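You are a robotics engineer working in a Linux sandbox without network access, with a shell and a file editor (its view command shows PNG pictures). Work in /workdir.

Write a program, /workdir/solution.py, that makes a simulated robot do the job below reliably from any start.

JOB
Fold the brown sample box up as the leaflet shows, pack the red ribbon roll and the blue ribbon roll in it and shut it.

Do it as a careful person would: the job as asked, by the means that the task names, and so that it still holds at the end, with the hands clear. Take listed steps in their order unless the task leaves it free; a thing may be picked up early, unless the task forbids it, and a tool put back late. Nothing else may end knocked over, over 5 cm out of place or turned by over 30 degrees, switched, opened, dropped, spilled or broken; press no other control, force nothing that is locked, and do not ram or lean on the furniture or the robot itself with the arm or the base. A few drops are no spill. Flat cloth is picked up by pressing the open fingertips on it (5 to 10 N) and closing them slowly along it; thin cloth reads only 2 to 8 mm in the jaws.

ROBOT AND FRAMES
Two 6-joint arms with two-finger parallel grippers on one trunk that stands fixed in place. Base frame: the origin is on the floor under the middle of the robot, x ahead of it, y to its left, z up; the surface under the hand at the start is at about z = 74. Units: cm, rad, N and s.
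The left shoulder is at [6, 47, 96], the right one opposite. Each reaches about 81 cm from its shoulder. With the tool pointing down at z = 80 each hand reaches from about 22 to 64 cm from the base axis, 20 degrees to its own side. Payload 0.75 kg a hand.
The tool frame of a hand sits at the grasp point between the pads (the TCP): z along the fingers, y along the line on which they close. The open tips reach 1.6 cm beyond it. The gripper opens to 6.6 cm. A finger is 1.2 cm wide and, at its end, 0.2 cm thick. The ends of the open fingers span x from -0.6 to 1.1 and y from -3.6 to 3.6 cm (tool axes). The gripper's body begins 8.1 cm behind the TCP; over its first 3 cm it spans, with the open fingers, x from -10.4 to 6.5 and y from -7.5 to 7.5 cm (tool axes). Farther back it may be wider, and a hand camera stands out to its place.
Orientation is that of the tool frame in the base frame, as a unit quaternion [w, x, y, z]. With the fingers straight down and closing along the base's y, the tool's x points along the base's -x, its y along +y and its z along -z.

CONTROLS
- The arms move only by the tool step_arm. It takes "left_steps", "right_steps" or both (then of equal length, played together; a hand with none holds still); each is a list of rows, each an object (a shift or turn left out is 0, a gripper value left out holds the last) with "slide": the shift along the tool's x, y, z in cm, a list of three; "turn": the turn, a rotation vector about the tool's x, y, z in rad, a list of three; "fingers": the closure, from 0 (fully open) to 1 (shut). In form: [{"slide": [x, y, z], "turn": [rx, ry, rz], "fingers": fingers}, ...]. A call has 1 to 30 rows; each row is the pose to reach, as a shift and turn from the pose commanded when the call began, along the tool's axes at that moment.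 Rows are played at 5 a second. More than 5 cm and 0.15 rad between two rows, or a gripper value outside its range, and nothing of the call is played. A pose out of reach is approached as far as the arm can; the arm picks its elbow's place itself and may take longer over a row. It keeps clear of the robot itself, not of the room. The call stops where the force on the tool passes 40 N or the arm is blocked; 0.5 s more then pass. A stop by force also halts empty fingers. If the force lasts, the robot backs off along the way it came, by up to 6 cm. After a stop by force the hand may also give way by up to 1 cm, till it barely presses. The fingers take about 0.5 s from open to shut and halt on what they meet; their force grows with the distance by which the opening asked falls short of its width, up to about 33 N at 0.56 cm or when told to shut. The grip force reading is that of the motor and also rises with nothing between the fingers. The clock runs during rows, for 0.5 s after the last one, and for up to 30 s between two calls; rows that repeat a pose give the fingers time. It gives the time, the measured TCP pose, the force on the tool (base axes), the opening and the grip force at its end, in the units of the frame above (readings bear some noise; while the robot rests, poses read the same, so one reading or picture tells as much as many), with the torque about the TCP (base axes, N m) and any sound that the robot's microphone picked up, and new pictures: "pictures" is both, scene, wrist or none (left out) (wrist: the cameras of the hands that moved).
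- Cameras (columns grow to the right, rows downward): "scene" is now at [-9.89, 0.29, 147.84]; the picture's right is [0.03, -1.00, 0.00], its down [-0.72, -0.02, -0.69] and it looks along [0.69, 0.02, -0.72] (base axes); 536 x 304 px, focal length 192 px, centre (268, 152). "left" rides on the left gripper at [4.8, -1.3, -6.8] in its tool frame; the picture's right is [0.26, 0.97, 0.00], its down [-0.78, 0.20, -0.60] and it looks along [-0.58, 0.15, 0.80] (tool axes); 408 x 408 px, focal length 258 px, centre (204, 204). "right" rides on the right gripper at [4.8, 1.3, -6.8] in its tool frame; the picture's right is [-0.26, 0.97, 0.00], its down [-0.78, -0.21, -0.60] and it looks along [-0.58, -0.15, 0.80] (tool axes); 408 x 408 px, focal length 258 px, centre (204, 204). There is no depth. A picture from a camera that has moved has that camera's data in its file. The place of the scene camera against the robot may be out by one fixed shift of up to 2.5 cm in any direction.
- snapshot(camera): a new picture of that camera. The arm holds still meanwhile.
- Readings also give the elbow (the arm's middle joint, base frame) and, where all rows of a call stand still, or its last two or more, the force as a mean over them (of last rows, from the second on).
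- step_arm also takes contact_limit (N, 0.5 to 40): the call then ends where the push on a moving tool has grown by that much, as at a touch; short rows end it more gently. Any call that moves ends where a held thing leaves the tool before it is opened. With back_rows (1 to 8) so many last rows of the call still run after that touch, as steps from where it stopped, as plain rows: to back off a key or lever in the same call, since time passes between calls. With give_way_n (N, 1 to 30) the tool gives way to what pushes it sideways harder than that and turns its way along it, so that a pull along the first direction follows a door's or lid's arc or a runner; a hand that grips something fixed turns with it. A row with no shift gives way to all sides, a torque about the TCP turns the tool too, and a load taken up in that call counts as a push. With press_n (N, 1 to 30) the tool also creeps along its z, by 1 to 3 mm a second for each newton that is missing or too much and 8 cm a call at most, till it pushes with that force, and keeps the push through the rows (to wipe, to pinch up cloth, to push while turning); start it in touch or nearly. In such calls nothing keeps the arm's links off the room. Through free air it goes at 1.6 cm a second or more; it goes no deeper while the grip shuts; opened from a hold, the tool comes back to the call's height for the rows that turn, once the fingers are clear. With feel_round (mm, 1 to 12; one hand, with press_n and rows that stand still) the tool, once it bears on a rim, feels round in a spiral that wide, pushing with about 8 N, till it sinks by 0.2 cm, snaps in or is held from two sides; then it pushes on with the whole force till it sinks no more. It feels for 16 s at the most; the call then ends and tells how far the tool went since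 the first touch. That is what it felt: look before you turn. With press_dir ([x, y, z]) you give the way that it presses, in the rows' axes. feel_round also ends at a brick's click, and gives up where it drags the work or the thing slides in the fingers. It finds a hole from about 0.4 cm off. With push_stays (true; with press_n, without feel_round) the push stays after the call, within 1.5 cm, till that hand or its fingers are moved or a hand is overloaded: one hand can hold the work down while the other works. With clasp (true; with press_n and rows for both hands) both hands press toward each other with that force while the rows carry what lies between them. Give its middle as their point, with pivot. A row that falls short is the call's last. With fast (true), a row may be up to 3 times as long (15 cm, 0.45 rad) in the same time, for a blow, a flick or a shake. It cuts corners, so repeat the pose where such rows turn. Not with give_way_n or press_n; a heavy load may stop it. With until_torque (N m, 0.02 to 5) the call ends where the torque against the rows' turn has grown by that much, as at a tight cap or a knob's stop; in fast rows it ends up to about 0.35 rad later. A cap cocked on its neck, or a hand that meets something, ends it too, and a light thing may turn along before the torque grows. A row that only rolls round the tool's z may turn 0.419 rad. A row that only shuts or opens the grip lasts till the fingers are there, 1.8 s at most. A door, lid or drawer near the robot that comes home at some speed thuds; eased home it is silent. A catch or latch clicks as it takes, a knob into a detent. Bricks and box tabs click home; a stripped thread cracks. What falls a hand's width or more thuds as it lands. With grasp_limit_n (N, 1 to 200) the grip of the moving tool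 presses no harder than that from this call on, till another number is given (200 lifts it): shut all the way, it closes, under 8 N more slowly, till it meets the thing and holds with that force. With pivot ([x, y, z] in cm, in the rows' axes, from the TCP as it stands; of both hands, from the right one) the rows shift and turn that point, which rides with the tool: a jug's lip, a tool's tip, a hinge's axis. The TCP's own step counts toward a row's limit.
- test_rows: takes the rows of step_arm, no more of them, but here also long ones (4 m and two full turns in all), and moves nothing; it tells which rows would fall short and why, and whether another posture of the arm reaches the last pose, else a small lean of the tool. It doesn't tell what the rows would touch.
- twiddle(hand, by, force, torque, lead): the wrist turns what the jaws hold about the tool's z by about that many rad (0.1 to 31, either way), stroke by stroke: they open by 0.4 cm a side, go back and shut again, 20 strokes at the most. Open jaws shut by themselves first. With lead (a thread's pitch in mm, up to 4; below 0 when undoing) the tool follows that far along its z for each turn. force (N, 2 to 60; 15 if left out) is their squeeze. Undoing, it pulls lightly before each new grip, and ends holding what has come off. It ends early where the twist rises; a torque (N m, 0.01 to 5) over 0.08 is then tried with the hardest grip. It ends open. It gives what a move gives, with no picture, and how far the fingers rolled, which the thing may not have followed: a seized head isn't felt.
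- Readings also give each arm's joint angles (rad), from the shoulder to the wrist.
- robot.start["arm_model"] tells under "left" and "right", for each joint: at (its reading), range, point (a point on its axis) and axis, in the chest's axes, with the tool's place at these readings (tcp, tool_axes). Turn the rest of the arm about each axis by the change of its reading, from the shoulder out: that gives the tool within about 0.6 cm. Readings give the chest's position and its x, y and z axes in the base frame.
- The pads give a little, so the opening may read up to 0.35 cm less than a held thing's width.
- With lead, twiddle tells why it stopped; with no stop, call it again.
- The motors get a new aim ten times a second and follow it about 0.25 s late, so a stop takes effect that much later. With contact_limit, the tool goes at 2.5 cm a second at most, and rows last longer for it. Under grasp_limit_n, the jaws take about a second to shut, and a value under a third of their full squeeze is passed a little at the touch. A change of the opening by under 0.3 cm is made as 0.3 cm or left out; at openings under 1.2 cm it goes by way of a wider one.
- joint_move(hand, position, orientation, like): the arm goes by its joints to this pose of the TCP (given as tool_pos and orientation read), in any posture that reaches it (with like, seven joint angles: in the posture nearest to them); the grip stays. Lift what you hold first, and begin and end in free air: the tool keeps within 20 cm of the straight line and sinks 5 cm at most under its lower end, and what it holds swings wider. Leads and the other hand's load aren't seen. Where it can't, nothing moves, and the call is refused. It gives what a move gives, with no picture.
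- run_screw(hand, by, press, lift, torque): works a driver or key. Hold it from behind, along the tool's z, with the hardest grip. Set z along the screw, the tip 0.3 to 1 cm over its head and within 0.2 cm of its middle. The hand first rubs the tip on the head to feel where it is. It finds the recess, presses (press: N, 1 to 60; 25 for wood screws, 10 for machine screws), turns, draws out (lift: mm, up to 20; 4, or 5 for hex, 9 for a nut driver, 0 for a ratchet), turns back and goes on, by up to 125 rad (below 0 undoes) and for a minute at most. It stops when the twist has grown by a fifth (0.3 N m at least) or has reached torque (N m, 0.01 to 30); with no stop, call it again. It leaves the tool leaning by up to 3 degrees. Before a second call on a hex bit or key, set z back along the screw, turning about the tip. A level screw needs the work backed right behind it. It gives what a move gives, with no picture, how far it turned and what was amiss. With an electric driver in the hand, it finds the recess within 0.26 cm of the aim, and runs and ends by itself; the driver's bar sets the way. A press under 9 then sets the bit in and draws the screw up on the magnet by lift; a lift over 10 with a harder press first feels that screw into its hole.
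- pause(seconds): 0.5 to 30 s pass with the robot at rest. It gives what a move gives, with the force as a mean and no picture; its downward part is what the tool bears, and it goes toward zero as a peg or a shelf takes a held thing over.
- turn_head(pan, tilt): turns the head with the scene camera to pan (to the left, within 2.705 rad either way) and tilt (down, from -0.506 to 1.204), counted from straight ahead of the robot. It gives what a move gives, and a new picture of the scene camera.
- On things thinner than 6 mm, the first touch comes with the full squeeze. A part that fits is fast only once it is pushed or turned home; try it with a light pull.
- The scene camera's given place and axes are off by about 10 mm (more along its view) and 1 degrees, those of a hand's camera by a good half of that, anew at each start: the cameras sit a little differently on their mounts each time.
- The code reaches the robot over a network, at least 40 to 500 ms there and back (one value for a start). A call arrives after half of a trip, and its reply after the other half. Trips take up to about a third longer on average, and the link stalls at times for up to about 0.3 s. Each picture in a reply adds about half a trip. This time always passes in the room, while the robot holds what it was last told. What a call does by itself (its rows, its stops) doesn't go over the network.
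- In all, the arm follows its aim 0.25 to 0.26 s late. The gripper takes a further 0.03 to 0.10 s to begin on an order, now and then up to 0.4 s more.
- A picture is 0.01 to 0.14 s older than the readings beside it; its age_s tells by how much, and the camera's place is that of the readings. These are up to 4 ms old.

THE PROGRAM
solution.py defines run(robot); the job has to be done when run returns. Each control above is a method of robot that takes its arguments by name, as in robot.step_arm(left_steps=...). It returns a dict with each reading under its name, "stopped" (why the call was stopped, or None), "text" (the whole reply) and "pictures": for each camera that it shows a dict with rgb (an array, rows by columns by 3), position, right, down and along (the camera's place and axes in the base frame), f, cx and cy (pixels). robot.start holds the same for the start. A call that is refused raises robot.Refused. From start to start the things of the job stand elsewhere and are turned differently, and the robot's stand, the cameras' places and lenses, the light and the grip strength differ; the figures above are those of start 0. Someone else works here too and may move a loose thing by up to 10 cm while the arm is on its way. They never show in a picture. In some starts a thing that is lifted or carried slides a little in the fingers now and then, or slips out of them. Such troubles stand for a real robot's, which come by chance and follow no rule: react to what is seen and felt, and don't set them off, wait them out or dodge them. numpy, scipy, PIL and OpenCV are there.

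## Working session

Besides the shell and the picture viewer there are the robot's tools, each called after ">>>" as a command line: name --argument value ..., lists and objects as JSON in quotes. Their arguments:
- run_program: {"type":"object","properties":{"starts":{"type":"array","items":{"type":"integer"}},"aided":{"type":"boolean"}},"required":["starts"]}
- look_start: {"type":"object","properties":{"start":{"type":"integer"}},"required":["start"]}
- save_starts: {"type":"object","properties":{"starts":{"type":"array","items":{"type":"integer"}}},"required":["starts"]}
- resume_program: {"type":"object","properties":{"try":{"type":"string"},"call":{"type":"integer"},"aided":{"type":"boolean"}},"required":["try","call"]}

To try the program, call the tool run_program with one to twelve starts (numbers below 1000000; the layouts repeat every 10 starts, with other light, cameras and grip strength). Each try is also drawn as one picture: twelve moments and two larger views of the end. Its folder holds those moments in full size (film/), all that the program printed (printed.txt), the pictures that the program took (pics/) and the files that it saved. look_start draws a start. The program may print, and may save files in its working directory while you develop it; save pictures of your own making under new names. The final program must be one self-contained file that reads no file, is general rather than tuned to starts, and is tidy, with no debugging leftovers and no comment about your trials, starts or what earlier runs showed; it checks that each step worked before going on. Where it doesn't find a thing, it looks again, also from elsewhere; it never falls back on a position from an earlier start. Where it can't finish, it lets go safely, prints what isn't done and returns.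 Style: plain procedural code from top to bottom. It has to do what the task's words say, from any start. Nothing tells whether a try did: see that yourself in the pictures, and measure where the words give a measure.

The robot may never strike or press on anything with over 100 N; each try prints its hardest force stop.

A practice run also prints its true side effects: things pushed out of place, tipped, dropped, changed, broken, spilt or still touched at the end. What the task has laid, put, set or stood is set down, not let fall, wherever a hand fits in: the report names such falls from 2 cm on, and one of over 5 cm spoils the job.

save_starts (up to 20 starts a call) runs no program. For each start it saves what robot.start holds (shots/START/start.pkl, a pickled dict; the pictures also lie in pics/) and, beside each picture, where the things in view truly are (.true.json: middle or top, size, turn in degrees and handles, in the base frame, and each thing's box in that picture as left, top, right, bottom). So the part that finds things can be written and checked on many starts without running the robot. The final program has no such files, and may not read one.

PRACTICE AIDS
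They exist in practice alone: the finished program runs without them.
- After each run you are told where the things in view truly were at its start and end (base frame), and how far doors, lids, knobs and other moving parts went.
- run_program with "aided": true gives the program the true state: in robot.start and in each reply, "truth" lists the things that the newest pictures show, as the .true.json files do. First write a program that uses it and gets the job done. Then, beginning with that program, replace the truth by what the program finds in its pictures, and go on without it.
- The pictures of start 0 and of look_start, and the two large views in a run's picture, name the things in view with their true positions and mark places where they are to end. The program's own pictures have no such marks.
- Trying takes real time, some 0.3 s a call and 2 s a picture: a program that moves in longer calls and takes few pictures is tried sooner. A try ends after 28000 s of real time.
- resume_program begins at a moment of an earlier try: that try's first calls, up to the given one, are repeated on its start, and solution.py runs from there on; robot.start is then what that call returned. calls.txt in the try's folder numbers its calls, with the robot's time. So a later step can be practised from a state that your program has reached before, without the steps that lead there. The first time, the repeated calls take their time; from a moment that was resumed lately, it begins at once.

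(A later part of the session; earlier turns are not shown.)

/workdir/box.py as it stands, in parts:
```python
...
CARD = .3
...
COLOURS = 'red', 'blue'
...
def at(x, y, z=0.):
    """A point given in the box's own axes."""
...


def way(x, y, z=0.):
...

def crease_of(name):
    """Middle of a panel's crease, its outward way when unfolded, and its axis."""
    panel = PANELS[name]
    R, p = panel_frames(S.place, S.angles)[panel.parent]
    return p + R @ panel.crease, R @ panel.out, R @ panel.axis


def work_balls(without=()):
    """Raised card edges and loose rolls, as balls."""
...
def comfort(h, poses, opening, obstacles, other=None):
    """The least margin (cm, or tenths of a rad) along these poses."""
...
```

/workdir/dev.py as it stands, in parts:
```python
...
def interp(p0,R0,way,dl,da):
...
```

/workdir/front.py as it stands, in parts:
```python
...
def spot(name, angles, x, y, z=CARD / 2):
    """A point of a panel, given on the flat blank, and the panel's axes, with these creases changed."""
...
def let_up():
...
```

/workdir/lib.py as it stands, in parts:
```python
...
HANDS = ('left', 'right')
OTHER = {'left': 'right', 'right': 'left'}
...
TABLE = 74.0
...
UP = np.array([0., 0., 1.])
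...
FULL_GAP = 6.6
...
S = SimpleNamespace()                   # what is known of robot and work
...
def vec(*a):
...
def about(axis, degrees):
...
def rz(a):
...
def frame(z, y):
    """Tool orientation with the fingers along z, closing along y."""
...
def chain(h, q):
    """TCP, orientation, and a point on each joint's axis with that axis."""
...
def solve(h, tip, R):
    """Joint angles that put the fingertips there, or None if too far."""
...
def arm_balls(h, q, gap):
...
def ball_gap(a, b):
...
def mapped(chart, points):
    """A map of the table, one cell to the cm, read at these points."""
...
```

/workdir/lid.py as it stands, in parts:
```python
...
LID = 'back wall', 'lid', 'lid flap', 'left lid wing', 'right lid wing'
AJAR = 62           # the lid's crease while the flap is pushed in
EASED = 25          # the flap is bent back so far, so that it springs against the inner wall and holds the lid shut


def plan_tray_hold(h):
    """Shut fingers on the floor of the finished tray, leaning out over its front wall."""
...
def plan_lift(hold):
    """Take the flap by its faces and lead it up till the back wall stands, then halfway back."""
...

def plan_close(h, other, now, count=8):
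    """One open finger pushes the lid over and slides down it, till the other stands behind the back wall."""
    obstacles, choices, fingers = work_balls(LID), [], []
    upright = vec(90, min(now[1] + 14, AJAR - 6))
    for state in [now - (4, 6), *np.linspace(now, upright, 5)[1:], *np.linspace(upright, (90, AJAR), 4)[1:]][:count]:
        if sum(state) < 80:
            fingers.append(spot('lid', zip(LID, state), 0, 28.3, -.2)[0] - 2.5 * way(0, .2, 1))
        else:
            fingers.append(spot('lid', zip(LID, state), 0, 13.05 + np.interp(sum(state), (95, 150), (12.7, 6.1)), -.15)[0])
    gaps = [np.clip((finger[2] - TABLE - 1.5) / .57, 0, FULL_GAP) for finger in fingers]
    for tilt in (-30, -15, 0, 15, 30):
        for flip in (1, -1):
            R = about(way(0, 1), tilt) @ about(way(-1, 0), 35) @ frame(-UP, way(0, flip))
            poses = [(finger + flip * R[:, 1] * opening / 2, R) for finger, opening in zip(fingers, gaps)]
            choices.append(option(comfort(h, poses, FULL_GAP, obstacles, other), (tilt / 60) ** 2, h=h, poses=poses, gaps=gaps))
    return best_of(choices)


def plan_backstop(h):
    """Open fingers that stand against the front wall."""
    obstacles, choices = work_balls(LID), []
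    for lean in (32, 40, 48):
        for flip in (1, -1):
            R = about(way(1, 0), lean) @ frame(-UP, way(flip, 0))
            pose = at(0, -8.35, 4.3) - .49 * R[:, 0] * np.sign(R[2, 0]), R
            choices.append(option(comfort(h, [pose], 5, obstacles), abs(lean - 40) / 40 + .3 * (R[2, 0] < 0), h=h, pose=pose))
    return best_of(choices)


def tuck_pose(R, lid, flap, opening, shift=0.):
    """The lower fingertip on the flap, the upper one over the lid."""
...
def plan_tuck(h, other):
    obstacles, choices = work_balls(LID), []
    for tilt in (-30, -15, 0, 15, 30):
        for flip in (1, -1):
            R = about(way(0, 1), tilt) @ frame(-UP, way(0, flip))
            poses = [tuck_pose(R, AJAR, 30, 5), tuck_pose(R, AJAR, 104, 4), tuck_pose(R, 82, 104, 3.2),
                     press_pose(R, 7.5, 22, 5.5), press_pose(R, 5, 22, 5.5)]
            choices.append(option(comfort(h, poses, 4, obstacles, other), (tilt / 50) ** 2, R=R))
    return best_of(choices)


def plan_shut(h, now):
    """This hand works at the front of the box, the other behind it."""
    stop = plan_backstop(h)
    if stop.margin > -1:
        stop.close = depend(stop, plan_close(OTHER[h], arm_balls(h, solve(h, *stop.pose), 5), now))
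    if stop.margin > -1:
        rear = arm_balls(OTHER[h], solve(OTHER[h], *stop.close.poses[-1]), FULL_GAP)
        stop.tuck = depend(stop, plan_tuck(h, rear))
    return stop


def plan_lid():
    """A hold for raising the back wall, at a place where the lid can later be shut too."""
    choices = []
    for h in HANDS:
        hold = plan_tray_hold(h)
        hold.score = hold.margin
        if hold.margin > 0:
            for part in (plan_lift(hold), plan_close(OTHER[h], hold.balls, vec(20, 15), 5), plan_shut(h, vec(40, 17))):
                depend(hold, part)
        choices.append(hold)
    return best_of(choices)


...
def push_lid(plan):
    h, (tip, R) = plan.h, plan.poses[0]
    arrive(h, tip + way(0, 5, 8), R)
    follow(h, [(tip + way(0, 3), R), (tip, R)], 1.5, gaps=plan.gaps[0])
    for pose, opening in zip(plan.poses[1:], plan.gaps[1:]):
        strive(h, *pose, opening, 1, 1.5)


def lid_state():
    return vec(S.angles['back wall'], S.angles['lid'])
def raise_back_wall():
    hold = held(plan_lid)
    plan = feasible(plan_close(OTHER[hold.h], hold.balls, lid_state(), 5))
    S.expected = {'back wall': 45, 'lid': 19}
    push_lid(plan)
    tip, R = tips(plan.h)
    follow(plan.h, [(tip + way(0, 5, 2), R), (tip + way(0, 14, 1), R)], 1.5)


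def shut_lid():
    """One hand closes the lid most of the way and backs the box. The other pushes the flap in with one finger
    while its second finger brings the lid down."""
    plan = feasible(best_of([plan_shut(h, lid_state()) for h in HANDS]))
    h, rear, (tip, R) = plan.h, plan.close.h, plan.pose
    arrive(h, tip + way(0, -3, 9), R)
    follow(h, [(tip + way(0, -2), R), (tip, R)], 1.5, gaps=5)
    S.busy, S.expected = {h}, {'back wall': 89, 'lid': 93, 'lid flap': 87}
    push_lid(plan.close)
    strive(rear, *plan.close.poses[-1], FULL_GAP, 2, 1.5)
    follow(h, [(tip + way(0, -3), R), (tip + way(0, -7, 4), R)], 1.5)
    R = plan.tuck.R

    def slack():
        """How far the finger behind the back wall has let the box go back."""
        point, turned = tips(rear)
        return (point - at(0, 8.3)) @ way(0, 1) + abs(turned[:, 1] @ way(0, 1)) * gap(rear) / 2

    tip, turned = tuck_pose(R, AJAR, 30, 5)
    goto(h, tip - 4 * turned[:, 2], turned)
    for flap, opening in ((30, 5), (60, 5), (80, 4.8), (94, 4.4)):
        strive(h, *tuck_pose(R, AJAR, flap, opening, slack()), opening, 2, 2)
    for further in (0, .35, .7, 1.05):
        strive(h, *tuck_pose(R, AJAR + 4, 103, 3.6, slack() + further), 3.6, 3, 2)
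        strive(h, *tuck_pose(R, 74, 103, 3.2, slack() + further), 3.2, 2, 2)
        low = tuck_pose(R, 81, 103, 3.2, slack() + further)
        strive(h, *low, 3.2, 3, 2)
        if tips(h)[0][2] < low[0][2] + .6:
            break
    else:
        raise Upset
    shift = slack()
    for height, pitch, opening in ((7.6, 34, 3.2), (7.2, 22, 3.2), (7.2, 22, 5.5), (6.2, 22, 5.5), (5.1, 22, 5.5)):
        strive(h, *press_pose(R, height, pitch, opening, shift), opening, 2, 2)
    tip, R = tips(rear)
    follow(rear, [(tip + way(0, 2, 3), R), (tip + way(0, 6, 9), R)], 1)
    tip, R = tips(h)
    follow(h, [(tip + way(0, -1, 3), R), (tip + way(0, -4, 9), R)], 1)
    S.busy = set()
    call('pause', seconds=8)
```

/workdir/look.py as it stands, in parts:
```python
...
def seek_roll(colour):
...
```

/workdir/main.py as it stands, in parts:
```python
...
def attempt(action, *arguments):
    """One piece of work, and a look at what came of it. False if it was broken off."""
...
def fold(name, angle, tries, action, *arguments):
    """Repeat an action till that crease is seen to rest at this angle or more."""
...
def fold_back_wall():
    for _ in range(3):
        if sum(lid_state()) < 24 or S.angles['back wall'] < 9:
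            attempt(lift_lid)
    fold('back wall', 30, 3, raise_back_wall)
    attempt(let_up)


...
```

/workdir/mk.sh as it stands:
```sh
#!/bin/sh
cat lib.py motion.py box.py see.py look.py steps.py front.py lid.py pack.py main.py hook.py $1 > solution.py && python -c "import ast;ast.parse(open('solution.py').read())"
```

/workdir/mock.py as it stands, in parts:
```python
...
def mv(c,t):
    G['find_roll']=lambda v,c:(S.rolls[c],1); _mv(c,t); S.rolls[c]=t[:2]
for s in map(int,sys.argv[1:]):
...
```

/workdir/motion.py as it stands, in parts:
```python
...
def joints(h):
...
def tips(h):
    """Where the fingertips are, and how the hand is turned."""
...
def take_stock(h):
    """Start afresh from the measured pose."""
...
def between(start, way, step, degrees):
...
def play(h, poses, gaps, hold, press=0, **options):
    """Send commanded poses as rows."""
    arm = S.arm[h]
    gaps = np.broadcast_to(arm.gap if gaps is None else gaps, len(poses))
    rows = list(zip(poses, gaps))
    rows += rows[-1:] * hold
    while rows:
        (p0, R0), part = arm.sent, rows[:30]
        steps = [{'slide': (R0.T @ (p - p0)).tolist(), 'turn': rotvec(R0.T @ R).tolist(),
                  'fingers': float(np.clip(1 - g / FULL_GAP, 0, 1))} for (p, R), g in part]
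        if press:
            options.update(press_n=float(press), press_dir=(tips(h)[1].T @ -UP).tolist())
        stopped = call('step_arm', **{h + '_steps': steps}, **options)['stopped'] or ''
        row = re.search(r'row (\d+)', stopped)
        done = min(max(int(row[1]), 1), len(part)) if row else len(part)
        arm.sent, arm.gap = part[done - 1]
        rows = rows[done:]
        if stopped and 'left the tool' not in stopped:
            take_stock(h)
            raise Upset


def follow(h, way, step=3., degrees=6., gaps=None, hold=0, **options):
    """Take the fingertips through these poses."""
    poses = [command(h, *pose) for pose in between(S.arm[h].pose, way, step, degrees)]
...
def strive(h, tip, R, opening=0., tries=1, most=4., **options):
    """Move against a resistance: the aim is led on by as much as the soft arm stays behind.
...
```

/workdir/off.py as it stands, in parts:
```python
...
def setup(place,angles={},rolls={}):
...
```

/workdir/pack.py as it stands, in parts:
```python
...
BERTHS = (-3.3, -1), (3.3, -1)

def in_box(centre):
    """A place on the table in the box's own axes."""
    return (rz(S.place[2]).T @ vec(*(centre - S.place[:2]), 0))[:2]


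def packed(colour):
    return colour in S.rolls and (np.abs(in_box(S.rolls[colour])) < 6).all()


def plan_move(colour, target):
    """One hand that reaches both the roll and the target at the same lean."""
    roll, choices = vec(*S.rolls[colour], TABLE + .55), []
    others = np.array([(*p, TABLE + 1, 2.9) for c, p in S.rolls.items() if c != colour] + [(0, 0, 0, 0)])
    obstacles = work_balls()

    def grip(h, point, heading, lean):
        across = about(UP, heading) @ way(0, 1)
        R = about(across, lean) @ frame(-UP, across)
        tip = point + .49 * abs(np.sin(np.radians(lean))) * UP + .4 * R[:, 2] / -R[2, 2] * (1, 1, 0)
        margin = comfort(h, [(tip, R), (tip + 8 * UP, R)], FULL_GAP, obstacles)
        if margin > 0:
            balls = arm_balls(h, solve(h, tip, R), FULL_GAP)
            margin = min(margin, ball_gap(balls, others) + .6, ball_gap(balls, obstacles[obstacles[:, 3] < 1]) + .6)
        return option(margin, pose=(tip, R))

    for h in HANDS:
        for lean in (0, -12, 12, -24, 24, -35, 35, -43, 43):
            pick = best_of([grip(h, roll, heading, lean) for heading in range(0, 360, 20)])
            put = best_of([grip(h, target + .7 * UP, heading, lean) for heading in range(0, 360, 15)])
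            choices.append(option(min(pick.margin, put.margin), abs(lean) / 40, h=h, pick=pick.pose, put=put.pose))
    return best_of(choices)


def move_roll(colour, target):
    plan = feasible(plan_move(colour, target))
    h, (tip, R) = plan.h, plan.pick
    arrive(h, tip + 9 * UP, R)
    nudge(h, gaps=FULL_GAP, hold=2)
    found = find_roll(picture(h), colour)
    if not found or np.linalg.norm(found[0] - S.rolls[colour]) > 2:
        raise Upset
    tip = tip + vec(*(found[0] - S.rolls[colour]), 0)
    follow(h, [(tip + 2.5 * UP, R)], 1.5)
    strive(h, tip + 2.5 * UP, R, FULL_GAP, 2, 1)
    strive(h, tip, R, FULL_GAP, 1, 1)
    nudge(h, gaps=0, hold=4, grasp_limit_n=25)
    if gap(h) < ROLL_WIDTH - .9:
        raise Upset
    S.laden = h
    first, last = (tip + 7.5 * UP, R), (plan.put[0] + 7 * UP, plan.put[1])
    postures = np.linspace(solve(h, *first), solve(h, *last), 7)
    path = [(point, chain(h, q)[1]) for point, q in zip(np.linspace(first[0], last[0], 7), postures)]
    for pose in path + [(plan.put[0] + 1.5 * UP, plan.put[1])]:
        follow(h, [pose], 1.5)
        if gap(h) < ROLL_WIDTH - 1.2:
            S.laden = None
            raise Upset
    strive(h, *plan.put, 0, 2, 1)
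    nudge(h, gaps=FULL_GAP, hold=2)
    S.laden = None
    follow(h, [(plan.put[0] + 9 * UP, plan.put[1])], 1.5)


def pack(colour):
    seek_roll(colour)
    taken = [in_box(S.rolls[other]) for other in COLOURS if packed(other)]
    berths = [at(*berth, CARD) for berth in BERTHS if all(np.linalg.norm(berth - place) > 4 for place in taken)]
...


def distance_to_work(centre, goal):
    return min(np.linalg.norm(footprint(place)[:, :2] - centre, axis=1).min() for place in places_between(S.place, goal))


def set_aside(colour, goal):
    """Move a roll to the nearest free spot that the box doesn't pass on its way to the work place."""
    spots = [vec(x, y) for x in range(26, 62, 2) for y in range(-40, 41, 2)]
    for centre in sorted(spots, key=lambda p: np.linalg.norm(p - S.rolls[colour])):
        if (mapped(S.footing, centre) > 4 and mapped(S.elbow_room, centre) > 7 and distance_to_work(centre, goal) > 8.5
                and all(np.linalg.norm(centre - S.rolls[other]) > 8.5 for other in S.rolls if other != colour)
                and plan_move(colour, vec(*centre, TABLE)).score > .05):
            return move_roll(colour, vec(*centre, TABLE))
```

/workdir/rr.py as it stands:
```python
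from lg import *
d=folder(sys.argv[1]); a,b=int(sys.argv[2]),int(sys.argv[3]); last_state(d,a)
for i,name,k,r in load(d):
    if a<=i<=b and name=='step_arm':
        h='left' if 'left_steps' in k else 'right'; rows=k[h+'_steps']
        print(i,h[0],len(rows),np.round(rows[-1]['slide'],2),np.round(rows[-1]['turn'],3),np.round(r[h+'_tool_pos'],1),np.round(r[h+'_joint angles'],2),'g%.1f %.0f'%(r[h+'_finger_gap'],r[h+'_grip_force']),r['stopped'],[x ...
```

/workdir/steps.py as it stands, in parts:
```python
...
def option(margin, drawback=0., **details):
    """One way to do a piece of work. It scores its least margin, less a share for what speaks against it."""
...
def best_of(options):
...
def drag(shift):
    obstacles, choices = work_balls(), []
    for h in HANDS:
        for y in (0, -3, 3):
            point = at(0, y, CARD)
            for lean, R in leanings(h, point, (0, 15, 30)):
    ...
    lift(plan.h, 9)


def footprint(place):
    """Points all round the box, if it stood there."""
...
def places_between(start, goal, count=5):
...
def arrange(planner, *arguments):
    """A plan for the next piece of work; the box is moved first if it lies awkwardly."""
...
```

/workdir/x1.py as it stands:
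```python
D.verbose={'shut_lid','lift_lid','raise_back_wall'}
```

View /workdir/runs/072_start0/film.png

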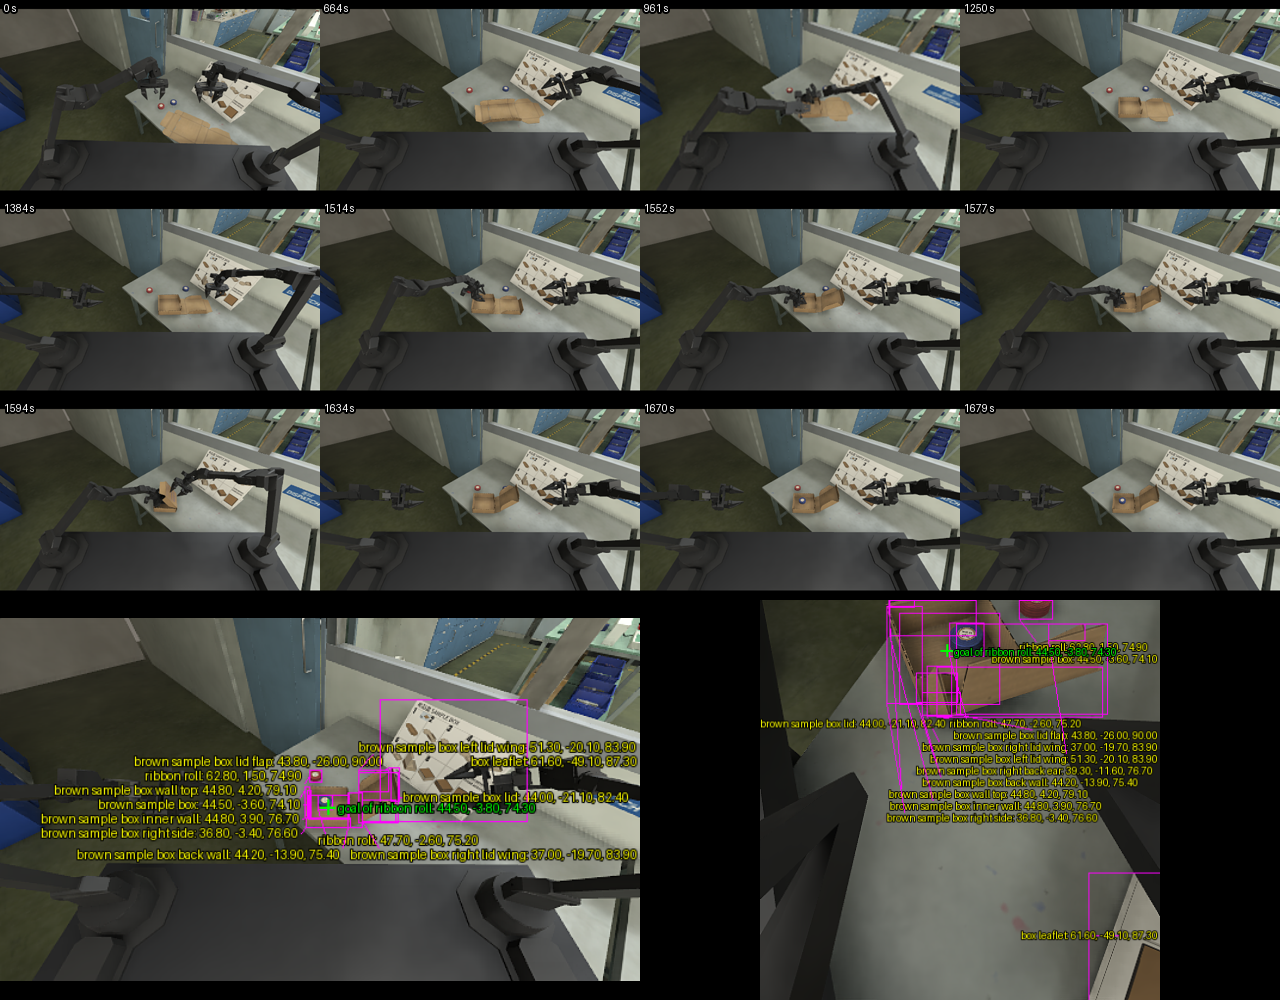

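```bash
cd /workdir; mkdir -p old/c8; cp *.py old/c8/; cat > ed.py <<'E'
def sub(f,a,b,n=1):
    s=open(f).read(); assert s.count(a)>=1,(f,a); open(f,'w').write(s.replace(a,b) if n==0 else s.replace(a,b,n))
def cut(f,a,b,new):
    s=open(f).read(); i=s.index(a); j=s.index(b,i) if b else len(s); open(f,'w').write(s[:i]+new+s[j:])
E
python - <<'E'
from ed import *
sub('motion.py','''        arm.sent, arm.gap = part[done - 1]
        rows = rows[done:]
        if stopped and 'left the tool' not in stopped:
            take_stock(h)
            raise Upset
''','''        arm.sent, arm.gap = part[done - 1]
        rows = rows[done:]
        if stopped and 'left the tool' not in stopped:
            take_stock(h)
            raise Upset
        if stopped and not press:       # the robot has given up its aim for the measured pose
            aim, arm.sent = arm.sent, chain(h, joints(h))[:2]
            rows = [(pose, arm.gap) for pose in between(arm.sent, [aim], 1, 5)] + rows
''')
cut('lid.py','def plan_close','def plan_backstop','''def plan_push(h, other, now, closing=False):
    """One open finger pushes the lid over till the back wall stands. For closing it then slides down the lid,
    and the second finger comes up against the back wall."""
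    obstacles, choices, fingers = work_balls(LID), [], []
    for state in [now - (4, 6), *np.linspace(now, (90, min(now[1] + 14, 56)), 5)[1:]]:
        if sum(state) < 80:
            fingers.append((spot('lid', zip(LID, state), 0, 28.3, -.2)[0] - 2.5 * way(0, .2, 1), 35))
        else:
            fingers.append((spot('lid', zip(LID, state), 0, np.interp(sum(state), (95, 150), (25.7, 19.2)), -.15)[0], 35))
    if closing:
        fingers = fingers[:1] + [(point, lean) for point, lean in fingers[1:] if in_box(point[:2])[1] > 6.7]
        fingers += [(at(0, y, z), lean) for y, z, lean in CLOSING]
    gaps = [np.clip((finger[2] - TABLE - 1.5) / .57, 0, FULL_GAP) for finger, _ in fingers]
    for tilt in (-30, -15, 0, 15, 30):
        for flip in (1, -1):
            poses = []
            for (finger, lean), opening in zip(fingers, gaps):
                R = about(way(-1, 0), lean) @ about(way(0, 1), tilt) @ frame(-UP, way(0, flip))
                poses.append((finger + flip * R[:, 1] * opening / 2, R))
            choices.append(option(comfort(h, poses, FULL_GAP, obstacles, other), (tilt / 60) ** 2, h=h, poses=poses, gaps=gaps))
    return best_of(choices)


''')
sub('lid.py','''and holds the lid shut
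''','''and holds the lid shut
CLOSING = (5.7, 13.5, 37), (5.7, 11, 42), (5.7, 8.45, 46), (4.6, 8.45, 46), (3.55, 8.45, 46)     # fingertip and lean
''')
sub('lid.py','tuck_pose(R, AJAR, 30, 5), tuck_pose(R, AJAR, 104, 4), tuck_pose(R, 82, 104, 3.2),','tuck_pose(R, 42, 30, 5), tuck_pose(R, AJAR, 104, 4), tuck_pose(R, 80, 104, 3.2),')
sub('lid.py','plan_close(OTHER[h], arm_balls(h, solve(h, *stop.pose), 5), now))','plan_push(OTHER[h], arm_balls(h, solve(h, *stop.pose), 5), now, True))')
sub('lid.py','plan_close(OTHER[h], hold.balls, vec(20, 15), 5), plan_shut(h, vec(40, 17))','plan_push(OTHER[h], hold.balls, vec(20, 15)), plan_shut(h, vec(33, 17))')
sub('lid.py','plan_close(OTHER[hold.h], hold.balls, lid_state(), 5)','plan_push(OTHER[hold.h], hold.balls, lid_state())')
sub('lid.py',"""    S.expected = {'back wall': 45, 'lid': 19}
    push_lid(plan)
    tip, R = tips(plan.h)
    follow(plan.h, [(tip + way(0, 5, 2), R), (tip + way(0, 14, 1), R)], 1.5)
""","""    S.expected = {'back wall': 32, 'lid': 17}
    push_lid(plan)
    tip, R = tips(plan.h)
    follow(plan.h, [(tip + way(0, 5, 2), R), (tip + way(0, 14, 1), R)], 1.5)
    let_up()
""")
sub('lid.py',"""    push_lid(plan.close)
    strive(rear, *plan.close.poses[-1], FULL_GAP, 2, 1.5)
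""","""    push_lid(plan.close)
""")
sub('lid.py',"        strive(h, *pose, opening, 1, 1.5)\n\n\ndef lid_state","        strive(h, *pose, opening, 2, 2.5)\n\n\ndef lid_state")
cut('lid.py',"    tip, turned = tuck_pose(R, AJAR, 30, 5)","    shift = slack()","""    flap = np.clip(S.angles['lid flap'], 20, 70)
    tip, turned = tuck_pose(R, 42, flap - 15, 5)
    follow(h, [(tip - 2 * turned[:, 2], turned)], 1.5)
    for lid, flap, opening in ((42, flap - 15, 5), (52, flap - 7, 5), (AJAR, flap, 5), (AJAR, (flap + 80) / 2, 5),
                               (AJAR, 80, 4.8), (AJAR, 94, 4.4)):
        strive(h, *tuck_pose(R, lid, flap, opening, slack()), opening, 2, 2.5)
    for further in (0, .35, .7, 1.05):
        strive(h, *tuck_pose(R, AJAR + 4, 103, 3.6, slack() + further), 3.6, 3, 3)
        strive(h, *tuck_pose(R, 73, 103, 3.2, slack() + further), 3.2, 2, 3)
        low = tuck_pose(R, 79, 103, 3.2, slack() + further)
        strive(h, *low, 3.2, 3, 3)
        if tips(h)[0][2] < low[0][2] + .6:
            break
    else:
        raise Upset
""")
sub('main.py',"""    fold('back wall', 30, 3, raise_back_wall)
    attempt(let_up)
""","""    attempt(raise_back_wall)
    fold('back wall', 21, 2, raise_back_wall)
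""")
# rolls
cut('pack.py','def in_box','def packed','')
sub('box.py','def crease_of','''def in_box(point):
    """A place on the table in the box's own axes."""
    return (rz(S.place[2]).T @ vec(*(point[:2] - S.place[:2]), 0))[:2]


def crease_of''')
sub('lid.py','in_box(point[:2])','in_box(point)')
cut('pack.py','def plan_move','    h, (tip, R) = plan.h, plan.pick','''def plan_grip(h, colour, point, lean, obstacles):
    """The best way for the open fingers to stand round that roll there, at this lean."""
    others = np.array([(*p, TABLE + 1, 2.9) for c, p in S.rolls.items() if c != colour] + [(0, 0, 0, 0)])
    choices = []
    for heading in range(0, 360, 15):
        across = about(UP, heading) @ way(0, 1)
        R = about(across, lean) @ frame(-UP, across)
        tip = point + .49 * abs(np.sin(np.radians(lean))) * UP + .4 * R[:, 2] / -R[2, 2] * (1, 1, 0) * (abs(lean) < 40)
        margin = comfort(h, [(tip, R), (tip + 8 * UP, R)], FULL_GAP, obstacles)
        if margin > 0:
            balls = arm_balls(h, solve(h, tip, R), FULL_GAP)
            margin = min(margin, ball_gap(balls, others) + .6, ball_gap(balls, obstacles[obstacles[:, 3] < 1]) + .6)
        choices.append(option(margin, abs(lean) / 40, h=h, lean=lean, pose=(tip, R)))
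    return best_of(choices)


def plan_picks(colour):
    roll, obstacles = vec(*S.rolls[colour], TABLE + .55), work_balls()
    return [plan_grip(h, colour, roll, lean, obstacles) for h in HANDS for lean in (0, -12, 12, -24, 24, -35, 35, -43, 43, -50, 50)]


def plan_move(colour, picks, targets):
    """One hand that reaches both the roll and a target at the same lean."""
    obstacles, choices = work_balls(), [best_of(picks)] * (best_of(picks).margin <= 0)
    for pick in picks:
        for target in targets if pick.margin > 0 else ():
            put = plan_grip(pick.h, colour, target + .7 * UP, pick.lean, obstacles)
            choices.append(option(min(pick.margin, put.margin), abs(pick.lean) / 40, h=pick.h, pick=pick.pose, put=put.pose))
    return best_of(choices)


def move_roll(colour, plan):
''')
cut('pack.py','def pack(',None,'''def distance_to_work(centre, goal):
    return min(np.linalg.norm(footprint(place)[:, :2] - centre, axis=1).min() for place in places_between(S.place, goal))


def remoteness(centre):
    return min(np.linalg.norm(centre - S.arm[h].shoulder[:2]) for h in HANDS)


def set_aside(colour, goal, within=80):
    """Move a roll to a handy spot that the box doesn't pass on its way to the goal. False if there is none."""
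    picks, spots = plan_picks(colour), [vec(x, y) for x in range(26, 64, 2) for y in range(-40, 41, 2)]
    for centre in sorted(spots, key=lambda p: np.linalg.norm(p - S.rolls[colour]) + 2 * max(remoteness(p) - 58, 0)):
        if (mapped(S.footing, centre) > 5 and mapped(S.elbow_room, centre) > 7 and remoteness(centre) < within
                and all(np.linalg.norm(centre - S.rolls[other]) > 8.5 for other in S.rolls if other != colour)
                and distance_to_work(centre, goal) > 8.5):
            plan = plan_move(colour, picks, [vec(*centre, TABLE)])
            if plan.margin > .1:
                move_roll(colour, plan)
                return True
    return False


def plan_pack(colour):
    taken = [in_box(S.rolls[other]) for other in COLOURS if packed(other)]
    berths = [at(*berth, CARD) for berth in BERTHS if all(np.linalg.norm(berth - place) > 4 for place in taken)]
    return plan_move(colour, plan_picks(colour), berths)


def pack(colour):
    """Straight into the box if that can be done; else the roll is first fetched nearer, or the box is moved."""
    seek_roll(colour)
    plan = plan_pack(colour)
    if plan.margin > .3:
        move_roll(colour, plan)
    elif not set_aside(colour, S.place, remoteness(S.rolls[colour]) - 4):
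        move_roll(colour, arrange(plan_pack, colour))
''')
s=open('mock.py').read().replace("S.rolls[c]=t[:2]","S.rolls[c]=t.put[0][:2]"); open('mock.py','w').write(s)
E
./mk.sh x1.py; for s in 0 1 3 6; do (python mock.py $s 2>&1 | tail -3) & done; wait; for s in 0 1 3 6; do grep -v "stroke\|bend\|fold_ear\|bent\|short" /tmp/mock$s.txt | tail -12 | tr '\n' ';'; echo; done
```

```text
0 ok t1378 calls 803 cpu 32
  File "<string>", line 1909, in plan_pack
  File "<string>", line 1847, in plan_move
TypeError: can't multiply sequence by non-int of type 'numpy.bool'
3 ok t1283 calls 748 cpu 42
1 ok t1318 calls 766 cpu 43
366 roll_over;443 == fold_front [40.  -8.   3.1];646 == fold_lid_edges [40.  -8.   3.1];646 lift_lid;646   arrange plan_lid 0.7 cpu9;671 raise_back_wall;691 == fold_back_wall [40.  -8.   3.1];691 move_roll red;711 move_roll blue;733 == pack_rolls [40.  -8.   3.1];733 shut_lid;803 == shut_box [40.  -8.   3.1];
327 roll_over;407 == fold_front [40.   0.  -3.1];610 == fold_lid_edges [40.   0.  -3.1];610 lift_lid;610   arrange plan_lid 0.7 cpu20;635 raise_back_wall;655 == fold_back_wall [40.   0.  -3.1];655 move_roll red;675 move_roll blue;695 == pack_rolls [40.   0.  -3.1];695 shut_lid;766 == shut_box [40.   0.  -3.1];
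309 roll_over;389 == fold_front [40.   0.   3.1];592 == fold_lid_edges [40.   0.   3.1];592 lift_lid;592   arrange plan_lid 0.7 cpu20;617 raise_back_wall;637 == fold_back_wall [40.   0.   3.1];637 move_roll red;657 move_roll blue;677 == pack_rolls [40.   0.   3.1];677 shut_lid;748 == shut_box [40.   0.   3.1];
214 == fold_sides [42.  -6.   3.1];303 raise_front;322 erect 1;330 erect -1;338 roll_over;425 == fold_front [42.  -6.   3.1];628 == fold_lid_edges [42.  -6.   3.1];628 lift_lid;628   arrange plan_lid 0.7 cpu8;653 raise_back_wall;673 == fold_back_wall [42.  -6.   3.1];673 move_roll red;
```

```bash
cd /workdir; python - <<'E'
from ed import *
sub('pack.py',"    obstacles, choices = work_balls(), [best_of(picks)] * (best_of(picks).margin <= 0)\n    for pick in picks:\n        for target in targets if pick.margin > 0 else ():\n","    obstacles, choices = work_balls(), []\n    for pick in picks:\n        for target in targets if pick.margin > 0 else ():\n")
E
./mk.sh x1.py; (python mock.py 6 | tail -1) & cat > s2.py <<'E'
from off import *
A=dict(LS=90,RS=90,LFE=90,RFE=90,LBE=82,RBE=82,FW=90,WT=90,IW=90,LW=95,RW=95,FL=76)
for p in [(40,0,180),(44,3,178),(47,4,173),(44,-4,177),(40,-8,180),(42,-6,180)]:
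    setup(p,A); hold=plan_tray_hold('left'); o=[hold.margin,plan_lift(hold).score,plan_push('right',hold.balls,vec(20,15)).score]
    setup(p,{**A,'BW':33,'LID':17,'FL':49}); s=plan_shut('left',vec(33,17))
    B=rz(S.place[2]).T
    print(p,np.round(o,1),'stop %.1f close %.1f tuck %.1f'%(plan_backstop('left').score,s.close.score,s.tuck.score),(B@s.close.poses[-1][1][:,2]).round(2),(B@s.tuck.R[:,2]).round(2),solve('right',*s.close.poses[-1]).round(2),solve('left',*tuck_pose(s.tuck.R,70,100,3)).round(2))
E
python s2.py; wait;  grep -v "stroke\|bend\|fold_ear\|bent\|short" /tmp/mock6.txt | tail -8 | tr '\n' ';'
```

```text
(40, 0, 180) [0.7 1.5 1.5] stop 1.5 close 1.5 tuck 1.5 [ 0.   -0.72 -0.69] [ 0.  0. -1.] [ 0.64  0.62  1.76  1.29  0.64 -0.41] [ 0.65  0.56  1.75  1.17  0.66 -0.26]
(44, 3, 178) [0.7 1.5 1.5] stop 1.5 close 1.5 tuck 1.5 [ 0.   -0.72 -0.69] [ 0.  0. -1.] [ 0.65  0.73  1.55  1.17  0.65 -0.21] [ 0.54  0.61  1.64  1.07  0.78 -0.26]
(47, 4, 173) [0.7 1.4 1.5] stop 1.5 close 1.5 tuck 1.5 [-0.   -0.72 -0.69] [ 0.  0. -1.] [ 0.65  0.77  1.46  1.13  0.6  -0.1 ] [ 0.47  0.72  1.43  0.97  0.94 -0.23]
(44, -4, 177) [0.7 1.5 1.5] stop 1.5 close 1.5 tuck 1.5 [ 0.   -0.72 -0.69] [ 0.  0. -1.] [ 0.53  0.63  1.75  1.26  0.68 -0.42] [ 0.65  0.73  1.41  0.99  0.77 -0.06]
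(40, -8, 180) [0.7 1.5 1.5] stop 1.5 close 1.5 tuck 1.5 [ 0.   -0.72 -0.69] [ 0.  0. -1.] [ 0.47  0.53  1.95  1.32  0.72 -0.61] [0.78 0.7  1.48 1.03 0.62 0.01]
(42, -6, 180) [0.7 1.5 1.5] stop 1.5 close 1.5 tuck 1.5 [ 0.   -0.72 -0.69] [ 0.  0. -1.] [ 0.49  0.59  1.83  1.26  0.73 -0.51] [ 0.72  0.7   1.47  1.03  0.67 -0.02]
6 ok t1334 calls 785 cpu 13
628 lift_lid;653 raise_back_wall;673 == fold_back_wall [42.  -6.   3.1];673 move_roll red;693 move_roll blue;715 == pack_rolls [42.  -6.   3.1];715 shut_lid;785 == shut_box [42.  -6.   3.1];
```

```bash
cd /workdir; python - <<'E'
from ed import *
sub('lid.py',"        hold.score = hold.margin\n        if hold.margin > 0:","        hold.score = 2 * hold.margin\n        if hold.margin > 0:")
E
echo "D.verbose={'shut_lid'}" > x1.py; ./mk.sh x1.py
```

```text
(no output)
```

>>> run_program --starts '[3,4,6]' --aided true

```text
start 3: the program ran to its end; ended at 1815 s after 1086 calls; force stops 3, the hardest at 40 N; side effects: none; picture: runs/073_start3/film.png
truly, at the start (base frame, cm): brown sample box middle [41.5, 4.2, 74.1], turned 144.0 degrees; ribbon roll middle [35.3, 28.0, 74.9], turned -72.0 degrees; brown sample box inside top [41.4, 4.0, 74.3], turned 144.0 degrees; ribbon roll middle [50.6, 28.4, 74.9], turned -91.0 degrees; brown sample box back wall middle [35.2, -4.4, 74.1], turned to -0.0 degrees (shut 90.0, open 0.0); brown sample box right back ear middle [27.1, 1.6, 74.1], turned to 0.0 degrees (shut 90.0, open 0.0); brown sample box lid middle [29.3, -12.6, 74.1], turned to 0.0 degrees (shut 90.0, open 0.0); brown sample box left back ear middle [43.4, -10.3, 74.1], turned to 0.0 degrees (shut 90.0, open 0.0); brown sample box right side middle [33.3, 10.1, 74.1],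 turned to -0.0 degrees (shut 90.0, open 0.0); brown sample box right lid wing middle [21.7, -7.5, 74.1], turned to 0.0 degrees (shut 90.0, open 0.0); brown sample box left side middle [49.7, -1.8, 74.1], turned to -0.0 degrees (shut 90.0, open 0.0); brown sample box left lid wing middle [36.4, -18.2, 74.1], turned to 0.0 degrees (shut 90.0, open 0.0); brown sample box front wall middle [47.8, 12.8, 74.1], turned to -0.0 degrees (shut 90.0, open 0.0); brown sample box lid flap middle [23.6, -20.4, 74.1], turned to 0.0 degrees (shut 90.0, open 0.0); brown sample box right front ear middle [39.7, 18.8, 74.1], turned to -0.0 degrees (shut 90.0, open 0.0); brown sample box wall top middle [49.4, 15.0, 74.1], turned to -0.0 degrees (shut 90.0, open 0.0)
truly, at the end (base frame, cm): brown sample box wall top middle [42.9, 13.3, 79.1], turned to 81.3 degrees (shut 90.0, open 0.0); brown sample box front wall middle [42.9, 13.6, 76.6], turned to 89.5 degrees (shut 90.0, open 0.0); brown sample box inner wall middle [42.9, 12.9, 76.7], turned to 97.8 degrees (shut 90.0, open 0.0); brown sample box right side middle [35.1, 5.5, 76.6], turned to 89.5 degrees (shut 90.0, open 0.0); brown sample box right lid wing middle [35.8, 5.0, 76.9], turned to 95.3 degrees (shut 90.0, open 0.0); brown sample box lid middle [42.8, 4.7, 78.8], turned to 94.0 degrees (shut 90.0, open 0.0); brown sample box left side middle [50.5, 5.3, 76.6], turned to 89.5 degrees (shut 90.0, open 0.0); brown sample box back wall middle [42.7, -2.9, 76.6], turned to 87.6 degrees (shut 90.0, open 0.0)
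truly, parts that move: brown sample box back wall turns from 90 (shut) to 0 (open) degrees: -0 at the start, -1.7 to 90.5 on the way, 87.6 at the end; brown sample box right back ear turns from 90 (shut) to 0 (open) degrees: 0 at the start, -23.8 to 154.3 on the way, 89.7 at the end; brown sample box lid turns from 90 (shut) to 0 (open) degrees: 0 at the start, -0.7 to 94 on the way, 94 at the end; brown sample box left back ear turns from 90 (shut) to 0 (open) degrees: 0 at the start, -15.6 to 151.3 on the way, 89.7 at the end; brown sample box right side turns from 90 (shut) to 0 (open) degrees: -0 at the start, -0 to 144.9 on the way, 89.5 at the end; brown sample box right lid wing turns from 90 (shut) to 0 (open) degrees: 0 at the start, 0 to 167.4 on the way, 95.3 at the end; brown sample box left side turns from 90 (shut) to 0 (open) degrees: -0 at the start, -0 to 141.8 on the way, 89.5 at the end; brown sample box left lid wing turns from 90 (shut) to 0 (open) degrees: 0 at the start, 0 to 167.8 on the way, 95.3 at the end
The box is folded, packed and shut.

start 4: the program ran to its end; ended at 1734 s after 1152 calls; force stops 4, the hardest at 40 N; side effects: none; picture: runs/073_start4/film.png
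truly, at the start (base frame, cm): brown sample box middle [43.5, 1.9, 74.1], turned -166.0 degrees; ribbon roll middle [35.5, 33.8, 74.9], turned -105.0 degrees; brown sample box inside top [43.5, 1.7, 74.3], turned -166.0 degrees; ribbon roll middle [50.9, 31.0, 74.9], turned -119.0 degrees; brown sample box right side middle [33.7, -0.6, 74.1], turned to -0.0 degrees (shut 90.0, open 0.0); brown sample box right back ear middle [36.3, -10.9, 74.1], turned to 0.0 degrees (shut 90.0, open 0.0); brown sample box back wall middle [46.1, -8.4, 74.1], turned to -0.0 degrees (shut 90.0, open 0.0); brown sample box right front ear middle [31.0, 9.8, 74.1], turned to -0.0 degrees (shut 90.0, open 0.0); brown sample box right lid wing middle [39.9, -20.8, 74.1], turned to 0.0 degrees (shut 90.0, open 0.0); brown sample box front wall middle [40.8, 12.2, 74.1], turned to -0.0 degrees (shut 90.0, open 0.0); brown sample box lid middle [48.6, -18.2, 74.1], turned to 0.0 degrees (shut 90.0, open 0.0); brown sample box wall top middle [40.1, 14.9, 74.1], turned to -0.0 degrees (shut 90.0, open 0.0); brown sample box left side middle [53.3, 4.4, 74.1], turned to -0.0 degrees (shut 90.0, open 0.0); brown sample box inner wall middle [39.4, 17.5, 74.1], turned to 0.0 degrees (shut 90.0, open 0.0); brown sample box left back ear middle [55.9, -5.8, 74.1], turned to 0.0 degrees (shut 90.0, open 0.0); brown sample box left front ear middle [50.6, 14.8, 74.1], turned to -0.0 degrees (shut 90.0, open 0.0)
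truly, at the end (base frame, cm): brown sample box wall top middle [43.9, 14.7, 79.1], turned to 77.2 degrees (shut 90.0, open 0.0); brown sample box front wall middle [43.9, 15.0, 76.6], turned to 89.6 degrees (shut 90.0, open 0.0); brown sample box inner wall middle [43.8, 14.3, 76.8], turned to 101.7 degrees (shut 90.0, open 0.0); brown sample box lid flap middle [43.8, 13.9, 76.8], turned to 86.3 degrees (shut 90.0, open 0.0); brown sample box right side middle [35.9, 7.1, 76.6], turned to 89.4 degrees (shut 90.0, open 0.0); brown sample box right lid wing middle [36.5, 6.7, 77.0], turned to 94.3 degrees (shut 90.0, open 0.0); brown sample box lid middle [43.6, 6.2, 78.9], turned to 93.4 degrees (shut 90.0, open 0.0); brown sample box left side middle [51.3, 6.6, 76.6], turned to 89.4 degrees (shut 90.0, open 0.0); brown sample box back wall middle [43.3, -1.4, 76.6], turned to 87.5 degrees (shut 90.0, open 0.0)
truly, parts that move: brown sample box right side turns from 90 (shut) to 0 (open) degrees: -0 at the start, -0 to 143.6 on the way, 89.4 at the end; brown sample box right back ear turns from 90 (shut) to 0 (open) degrees: 0 at the start, -20.1 to 154.3 on the way, 89.7 at the end; brown sample box back wall turns from 90 (shut) to 0 (open) degrees: -0 at the start, -1.5 to 90.5 on the way, 87.5 at the end; brown sample box right front ear turns from 90 (shut) to 0 (open) degrees: -0 at the start, -20.2 to 167.8 on the way, 89.9 at the end; brown sample box right lid wing turns from 90 (shut) to 0 (open) degrees: 0 at the start, 0 to 168.6 on the way, 94.3 at the end; brown sample box front wall turns from 90 (shut) to 0 (open) degrees: -0 at the start, -0.2 to 92.9 on the way, 89.6 at the end; brown sample box lid turns from 90 (shut) to 0 (open) degrees: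 0 at the start, -0.6 to 93.4 on the way, 93.4 at the end; brown sample box wall top turns from 90 (shut) to 0 (open) degrees: -0 at the start, -3.3 to 92 on the way, 77.2 at the end
The box is folded, packed and shut.

start 6: the program ran to its end; ended at 1575 s after 1060 calls; force stops 1, the hardest at 40 N; side effects: none; picture: runs/073_start6/film.png
truly, at the start (base frame, cm): brown sample box middle [41.6, -20.1, 74.1], turned 130.0 degrees; ribbon roll middle [46.8, 2.8, 74.9], turned -171.0 degrees; brown sample box inside top [41.5, -20.2, 74.3], turned 130.0 degrees; ribbon roll middle [61.0, -5.5, 74.9], turned -121.0 degrees; brown sample box left back ear middle [40.1, -34.6, 74.1], turned to 0.0 degrees (shut 90.0, open 0.0); brown sample box back wall middle [33.5, -27.0, 74.1], turned to -0.0 degrees (shut 90.0, open 0.0); brown sample box right front ear middle [43.2, -5.4, 74.1], turned to -0.0 degrees (shut 90.0, open 0.0); brown sample box left lid wing middle [31.5, -40.6, 74.1], turned to 0.0 degrees (shut 90.0, open 0.0); brown sample box lid middle [25.8, -33.5, 74.1], turned to 0.0 degrees (shut 90.0, open 0.0); brown sample box left side middle [48.1, -27.8, 74.1], turned to -0.0 degrees (shut 90.0, open 0.0); brown sample box right side middle [35.0, -12.4, 74.1], turned to -0.0 degrees (shut 90.0, open 0.0); brown sample box right back ear middle [27.0, -19.2, 74.1], turned to 0.0 degrees (shut 90.0, open 0.0); brown sample box right lid wing middle [19.7, -26.8, 74.1], turned to 0.0 degrees (shut 90.0, open 0.0); box leaflet middle [61.7, -45.5, 87.3], turned -145.0 degrees; brown sample box front wall middle [49.7, -13.2, 74.1], turned to -0.0 degrees (shut 90.0, open 0.0); brown sample box wall top middle [51.8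, -11.4, 74.1], turned to -0.0 degrees (shut 90.0, open 0.0)
truly, at the end (base frame, cm): brown sample box middle [42.6, -1.9, 74.2], turned 180.0 degrees; ribbon roll middle [53.9, 16.2, 74.9], turned 160.0 degrees; brown sample box inside top [42.6, -2.1, 74.3], turned 180.0 degrees; ribbon roll middle [61.0, -5.5, 74.9], turned -121.0 degrees; brown sample box lid flap middle [42.5, -32.3, 74.2], turned to 0.1 degrees (shut 90.0, open 0.0); brown sample box right lid wing middle [33.4, -22.9, 74.2], turned to 0.1 degrees (shut 90.0, open 0.0); brown sample box lid middle [42.5, -22.7, 74.1], turned to 0.2 degrees (shut 90.0, open 0.0); brown sample box wall top middle [42.7, 5.9, 79.1], turned to 90.3 degrees (shut 90.0, open 0.0); brown sample box left lid wing middle [51.6, -23.0, 74.2], turned to 0.2 degrees (shut 90.0, open 0.0); brown sample box front wall middle [42.7, 6.2, 76.6], turned to 89.4 degrees (shut 90.0, open 0.0); brown sample box inner wall middle [42.7, 5.5, 76.6], turned to 88.9 degrees (shut 90.0, open 0.0); brown sample box right back ear middle [37.6, -10.3, 76.6], turned to 77.8 degrees (shut 90.0, open 0.0); brown sample box back wall middle [42.6, -12.6, 74.2], turned to -0.2 degrees (shut 90.0, open 0.0); brown sample box left back ear middle [47.6, -10.5, 76.6], turned to 75.8 degrees (shut 90.0, open 0.0); brown sample box right side middle [35.0, -1.9, 76.6], turned to 89.5 degrees (shut 90.0, open 0.0); brown sample box left side middle [50.3, -2.0, 76.6], turned to 89.4 degrees (shut 90.0, open 0.0)
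truly, parts that move: brown sample box left back ear turns from 90 (shut) to 0 (open) degrees: 0 at the start, -16.7 to 150.3 on the way, 75.8 at the end; brown sample box back wall turns from 90 (shut) to 0 (open) degrees: -0 at the start, -1.9 to 0.5 on the way, -0.2 at the end; brown sample box right front ear turns from 90 (shut) to 0 (open) degrees: -0 at the start, -15.8 to 165.3 on the way, 89.6 at the end; brown sample box left lid wing turns from 90 (shut) to 0 (open) degrees: 0 at the start, 0 to 0.2 on the way, 0.2 at the end; brown sample box lid turns from 90 (shut) to 0 (open) degrees: 0 at the start, -0.9 to 0.2 on the way, 0.2 at the end; brown sample box left side turns from 90 (shut) to 0 (open) degrees: -0 at the start, -0 to 142.3 on the way, 89.4 at the end; brown sample box right side turns from 90 (shut) to 0 (open) degrees: -0 at the start, -0 to 141.9 on the way, 89.5 at the end; brown sample box right back ear turns from 90 (shut) to 0 (open) degrees: 0 at the start, -15.7 to 154.1 on the way, 77.8 at the end
Stopped: the inner wall is not latched - not done: fold front, fold lid edges, fold back wall, pack rolls, shut box
```

```bash
cd /workdir; mkdir -p old/ok73; cp *.py old/ok73/; python dv.py 73_6 | cut -c1-230 | tail -48
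```

```text
 stroke left side > 285 (39.1 -16.4 128)  LS=28/32
 stroke left side > 314 (40.3 -16.0 126)  LS=74/74
 bend left side 154 [LS=142 LFE=-17 LBE=-17] > 329 (39.6 -16.1 126)  LS=85/82
 stroke right side > 359 (39.6 -16.2 129)  RS=2/6
 stroke right side > 391 (39.4 -16.5 136)  LS=80/81 RS=18/22
 stroke right side > 417 (39.2 -16.6 141) 
 stroke right side > 445 (38.5 -16.6 144)  RS=70/70
 bend right side 154 [RS=142 RFE=-16 RBE=-16] > 460 (38.6 -17.1 144)  RS=81/81
 stroke inner wall carry [ 40. -14. 3.31] > 473 (39.7 -13.9 190) 
 > 501 (39.7 -14.0 193) 
 stroke inner wall > 526 (39.6 -14.8 199) 
 carry [40. -8. 3.14] > 539 (39.7 -7.8 181)  RFE=3/-1
 fold_ear 1 1 > 549 (40.1 -8.5 181) 
 > 569 (40.2 -8.7 181)  RS=76/76 RBE=73/79
 fold_ear -1 1 > 589 (40.3 -8.8 181)  LBE=75/77 RBE=74/79
 fold_ear 1 -1 > 598 (40.0 -8.2 181) 
 > 608 (40.1 -7.9 181)  RS=80/76 RBE=73/79
 > 629 (40.2 -7.8 182)  RS=78/74 RFE=87/86 RBE=71/79
 fold_ear -1 -1 > 651 (40.3 -7.8 182)  LFE=89/88 RBE=70/79
 raise_front > 670 (40.5 -7.8 181)  RBE=69/78 FW=43/46 IW=20
 > 679 (40.2 -8.2 180)  RS=74/74 RBE=75/78 FW=40/45 IW=20/14
 erect 1 > 692 (39.8 -8.1 181)  RS=82/82 IW=18/14
 erect -1 > 705 (39.5 -8.1 181)  LS=82 LFE=82 RBE=74/78
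 roll_over > 715 (39.7 -7.9 182)  RS=85/81 LFE=84/88 RBE=72/78
 > 788 (42.1 -10.7 170)  RS=65/65 LFE=72/76 RFE=66/66 FW=12/13 WT=-9/-0 IW=32/22
 raise_front > 798 (42.5 -10.2 171)  LBE=78/76 RBE=72/78 WT=-9/-0
 > 814 (42.7 -10.0 170)  LS=77/79 LFE=85/88 RFE=76/86 RBE=72/78 FW=38/35 WT=-9/1 IW=27
 > 823 (42.3 -10.3 170)  RFE=81/86 LBE=75/76 RBE=75/78 WT=-10/1 IW=30/22
 erect 1 > 836 (42.4 -10.2 171)  RS=81/82 WT=-11/1 IW=31/22
 erect -1 > 849 (42.2 -10.3 172)  LS=81/83 RFE=89/86 WT=-11/1 IW=29/22
 roll_over > 859 (42.6 -9.8 172)  RFE=90/85 RBE=81/78 WT=-12/1
 HEARD click, click > 919 (43.0 -10.0 174)  LS=88/90 RS=89/90 LFE=83/90 RFE=86/90 RBE=76/78 FW=85/89 WT=87/90 IW=35/89
 > 923 (43.0 -10.0 174)  FW=85/89
 erect 1 > 936 (42.6 -9.8 175)  RFE=85/90 FW=85/89 WT=95/90
 erect -1 > 949 (42.2 -9.9 175)  RFE=85/90 FW=85/89 WT=85/90
 roll_over carry [43. -2. 2.97] > 962 (42.9 -1.9 171)  LFE=91 RFE=91/90 FW=83/89 WT=94/90 IW=36/89
 score -2.2 margin -2.2 right UP roll_over [arrange:1217, feasible:2126, feasible:1092] W > 966 (42.9 -1.9 171)  FW=83/89 WT=95/90 IW=35/89
 > 970 (42.9 -1.9 171)  FW=83/89 WT=97/90 IW=33/89
 erect 1 > 983 (42.5 -1.8 171)  FW=83/89 WT=98/90 IW=34/89
 erect -1 > 996 (42.0 -1.8 172)  FW=82/89 WT=96/90 IW=36/89
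 roll_over carry [43. -2. 3.14] > 1009 (42.7 -1.9 180)  RS=92/89 FW=82/89 WT=95/90 IW=36/89
 score -0.0 margin -0.0 right UP roll_over [arrange:1217, feasible:2126, feasible:1092] W > 1013 (42.7 -1.9 180)  FW=82/89 WT=95/90 IW=36/89
 > 1017 (42.7 -1.9 180)  LFE=93 FW=81/89 IW=37/89
 erect 1 > 1030 (42.2 -1.8 181)  FW=82/89 WT=96/90 IW=41/89
 erect -1 > 1043 (41.7 -1.9 181)  FW=81/89 WT=89/90 IW=42/89
 roll_over carry [43. -2. 3.14] > 1056 (42.4 -2.0 180)  FW=82/89 IW=43/89
 score -0.3 margin -0.3 right UP roll_over [arrange:1217, feasible:2126, feasible:1092] W > 1060 (42.4 -2.0 180)  FW=82/89 IW=44/89
 W end real 723
```

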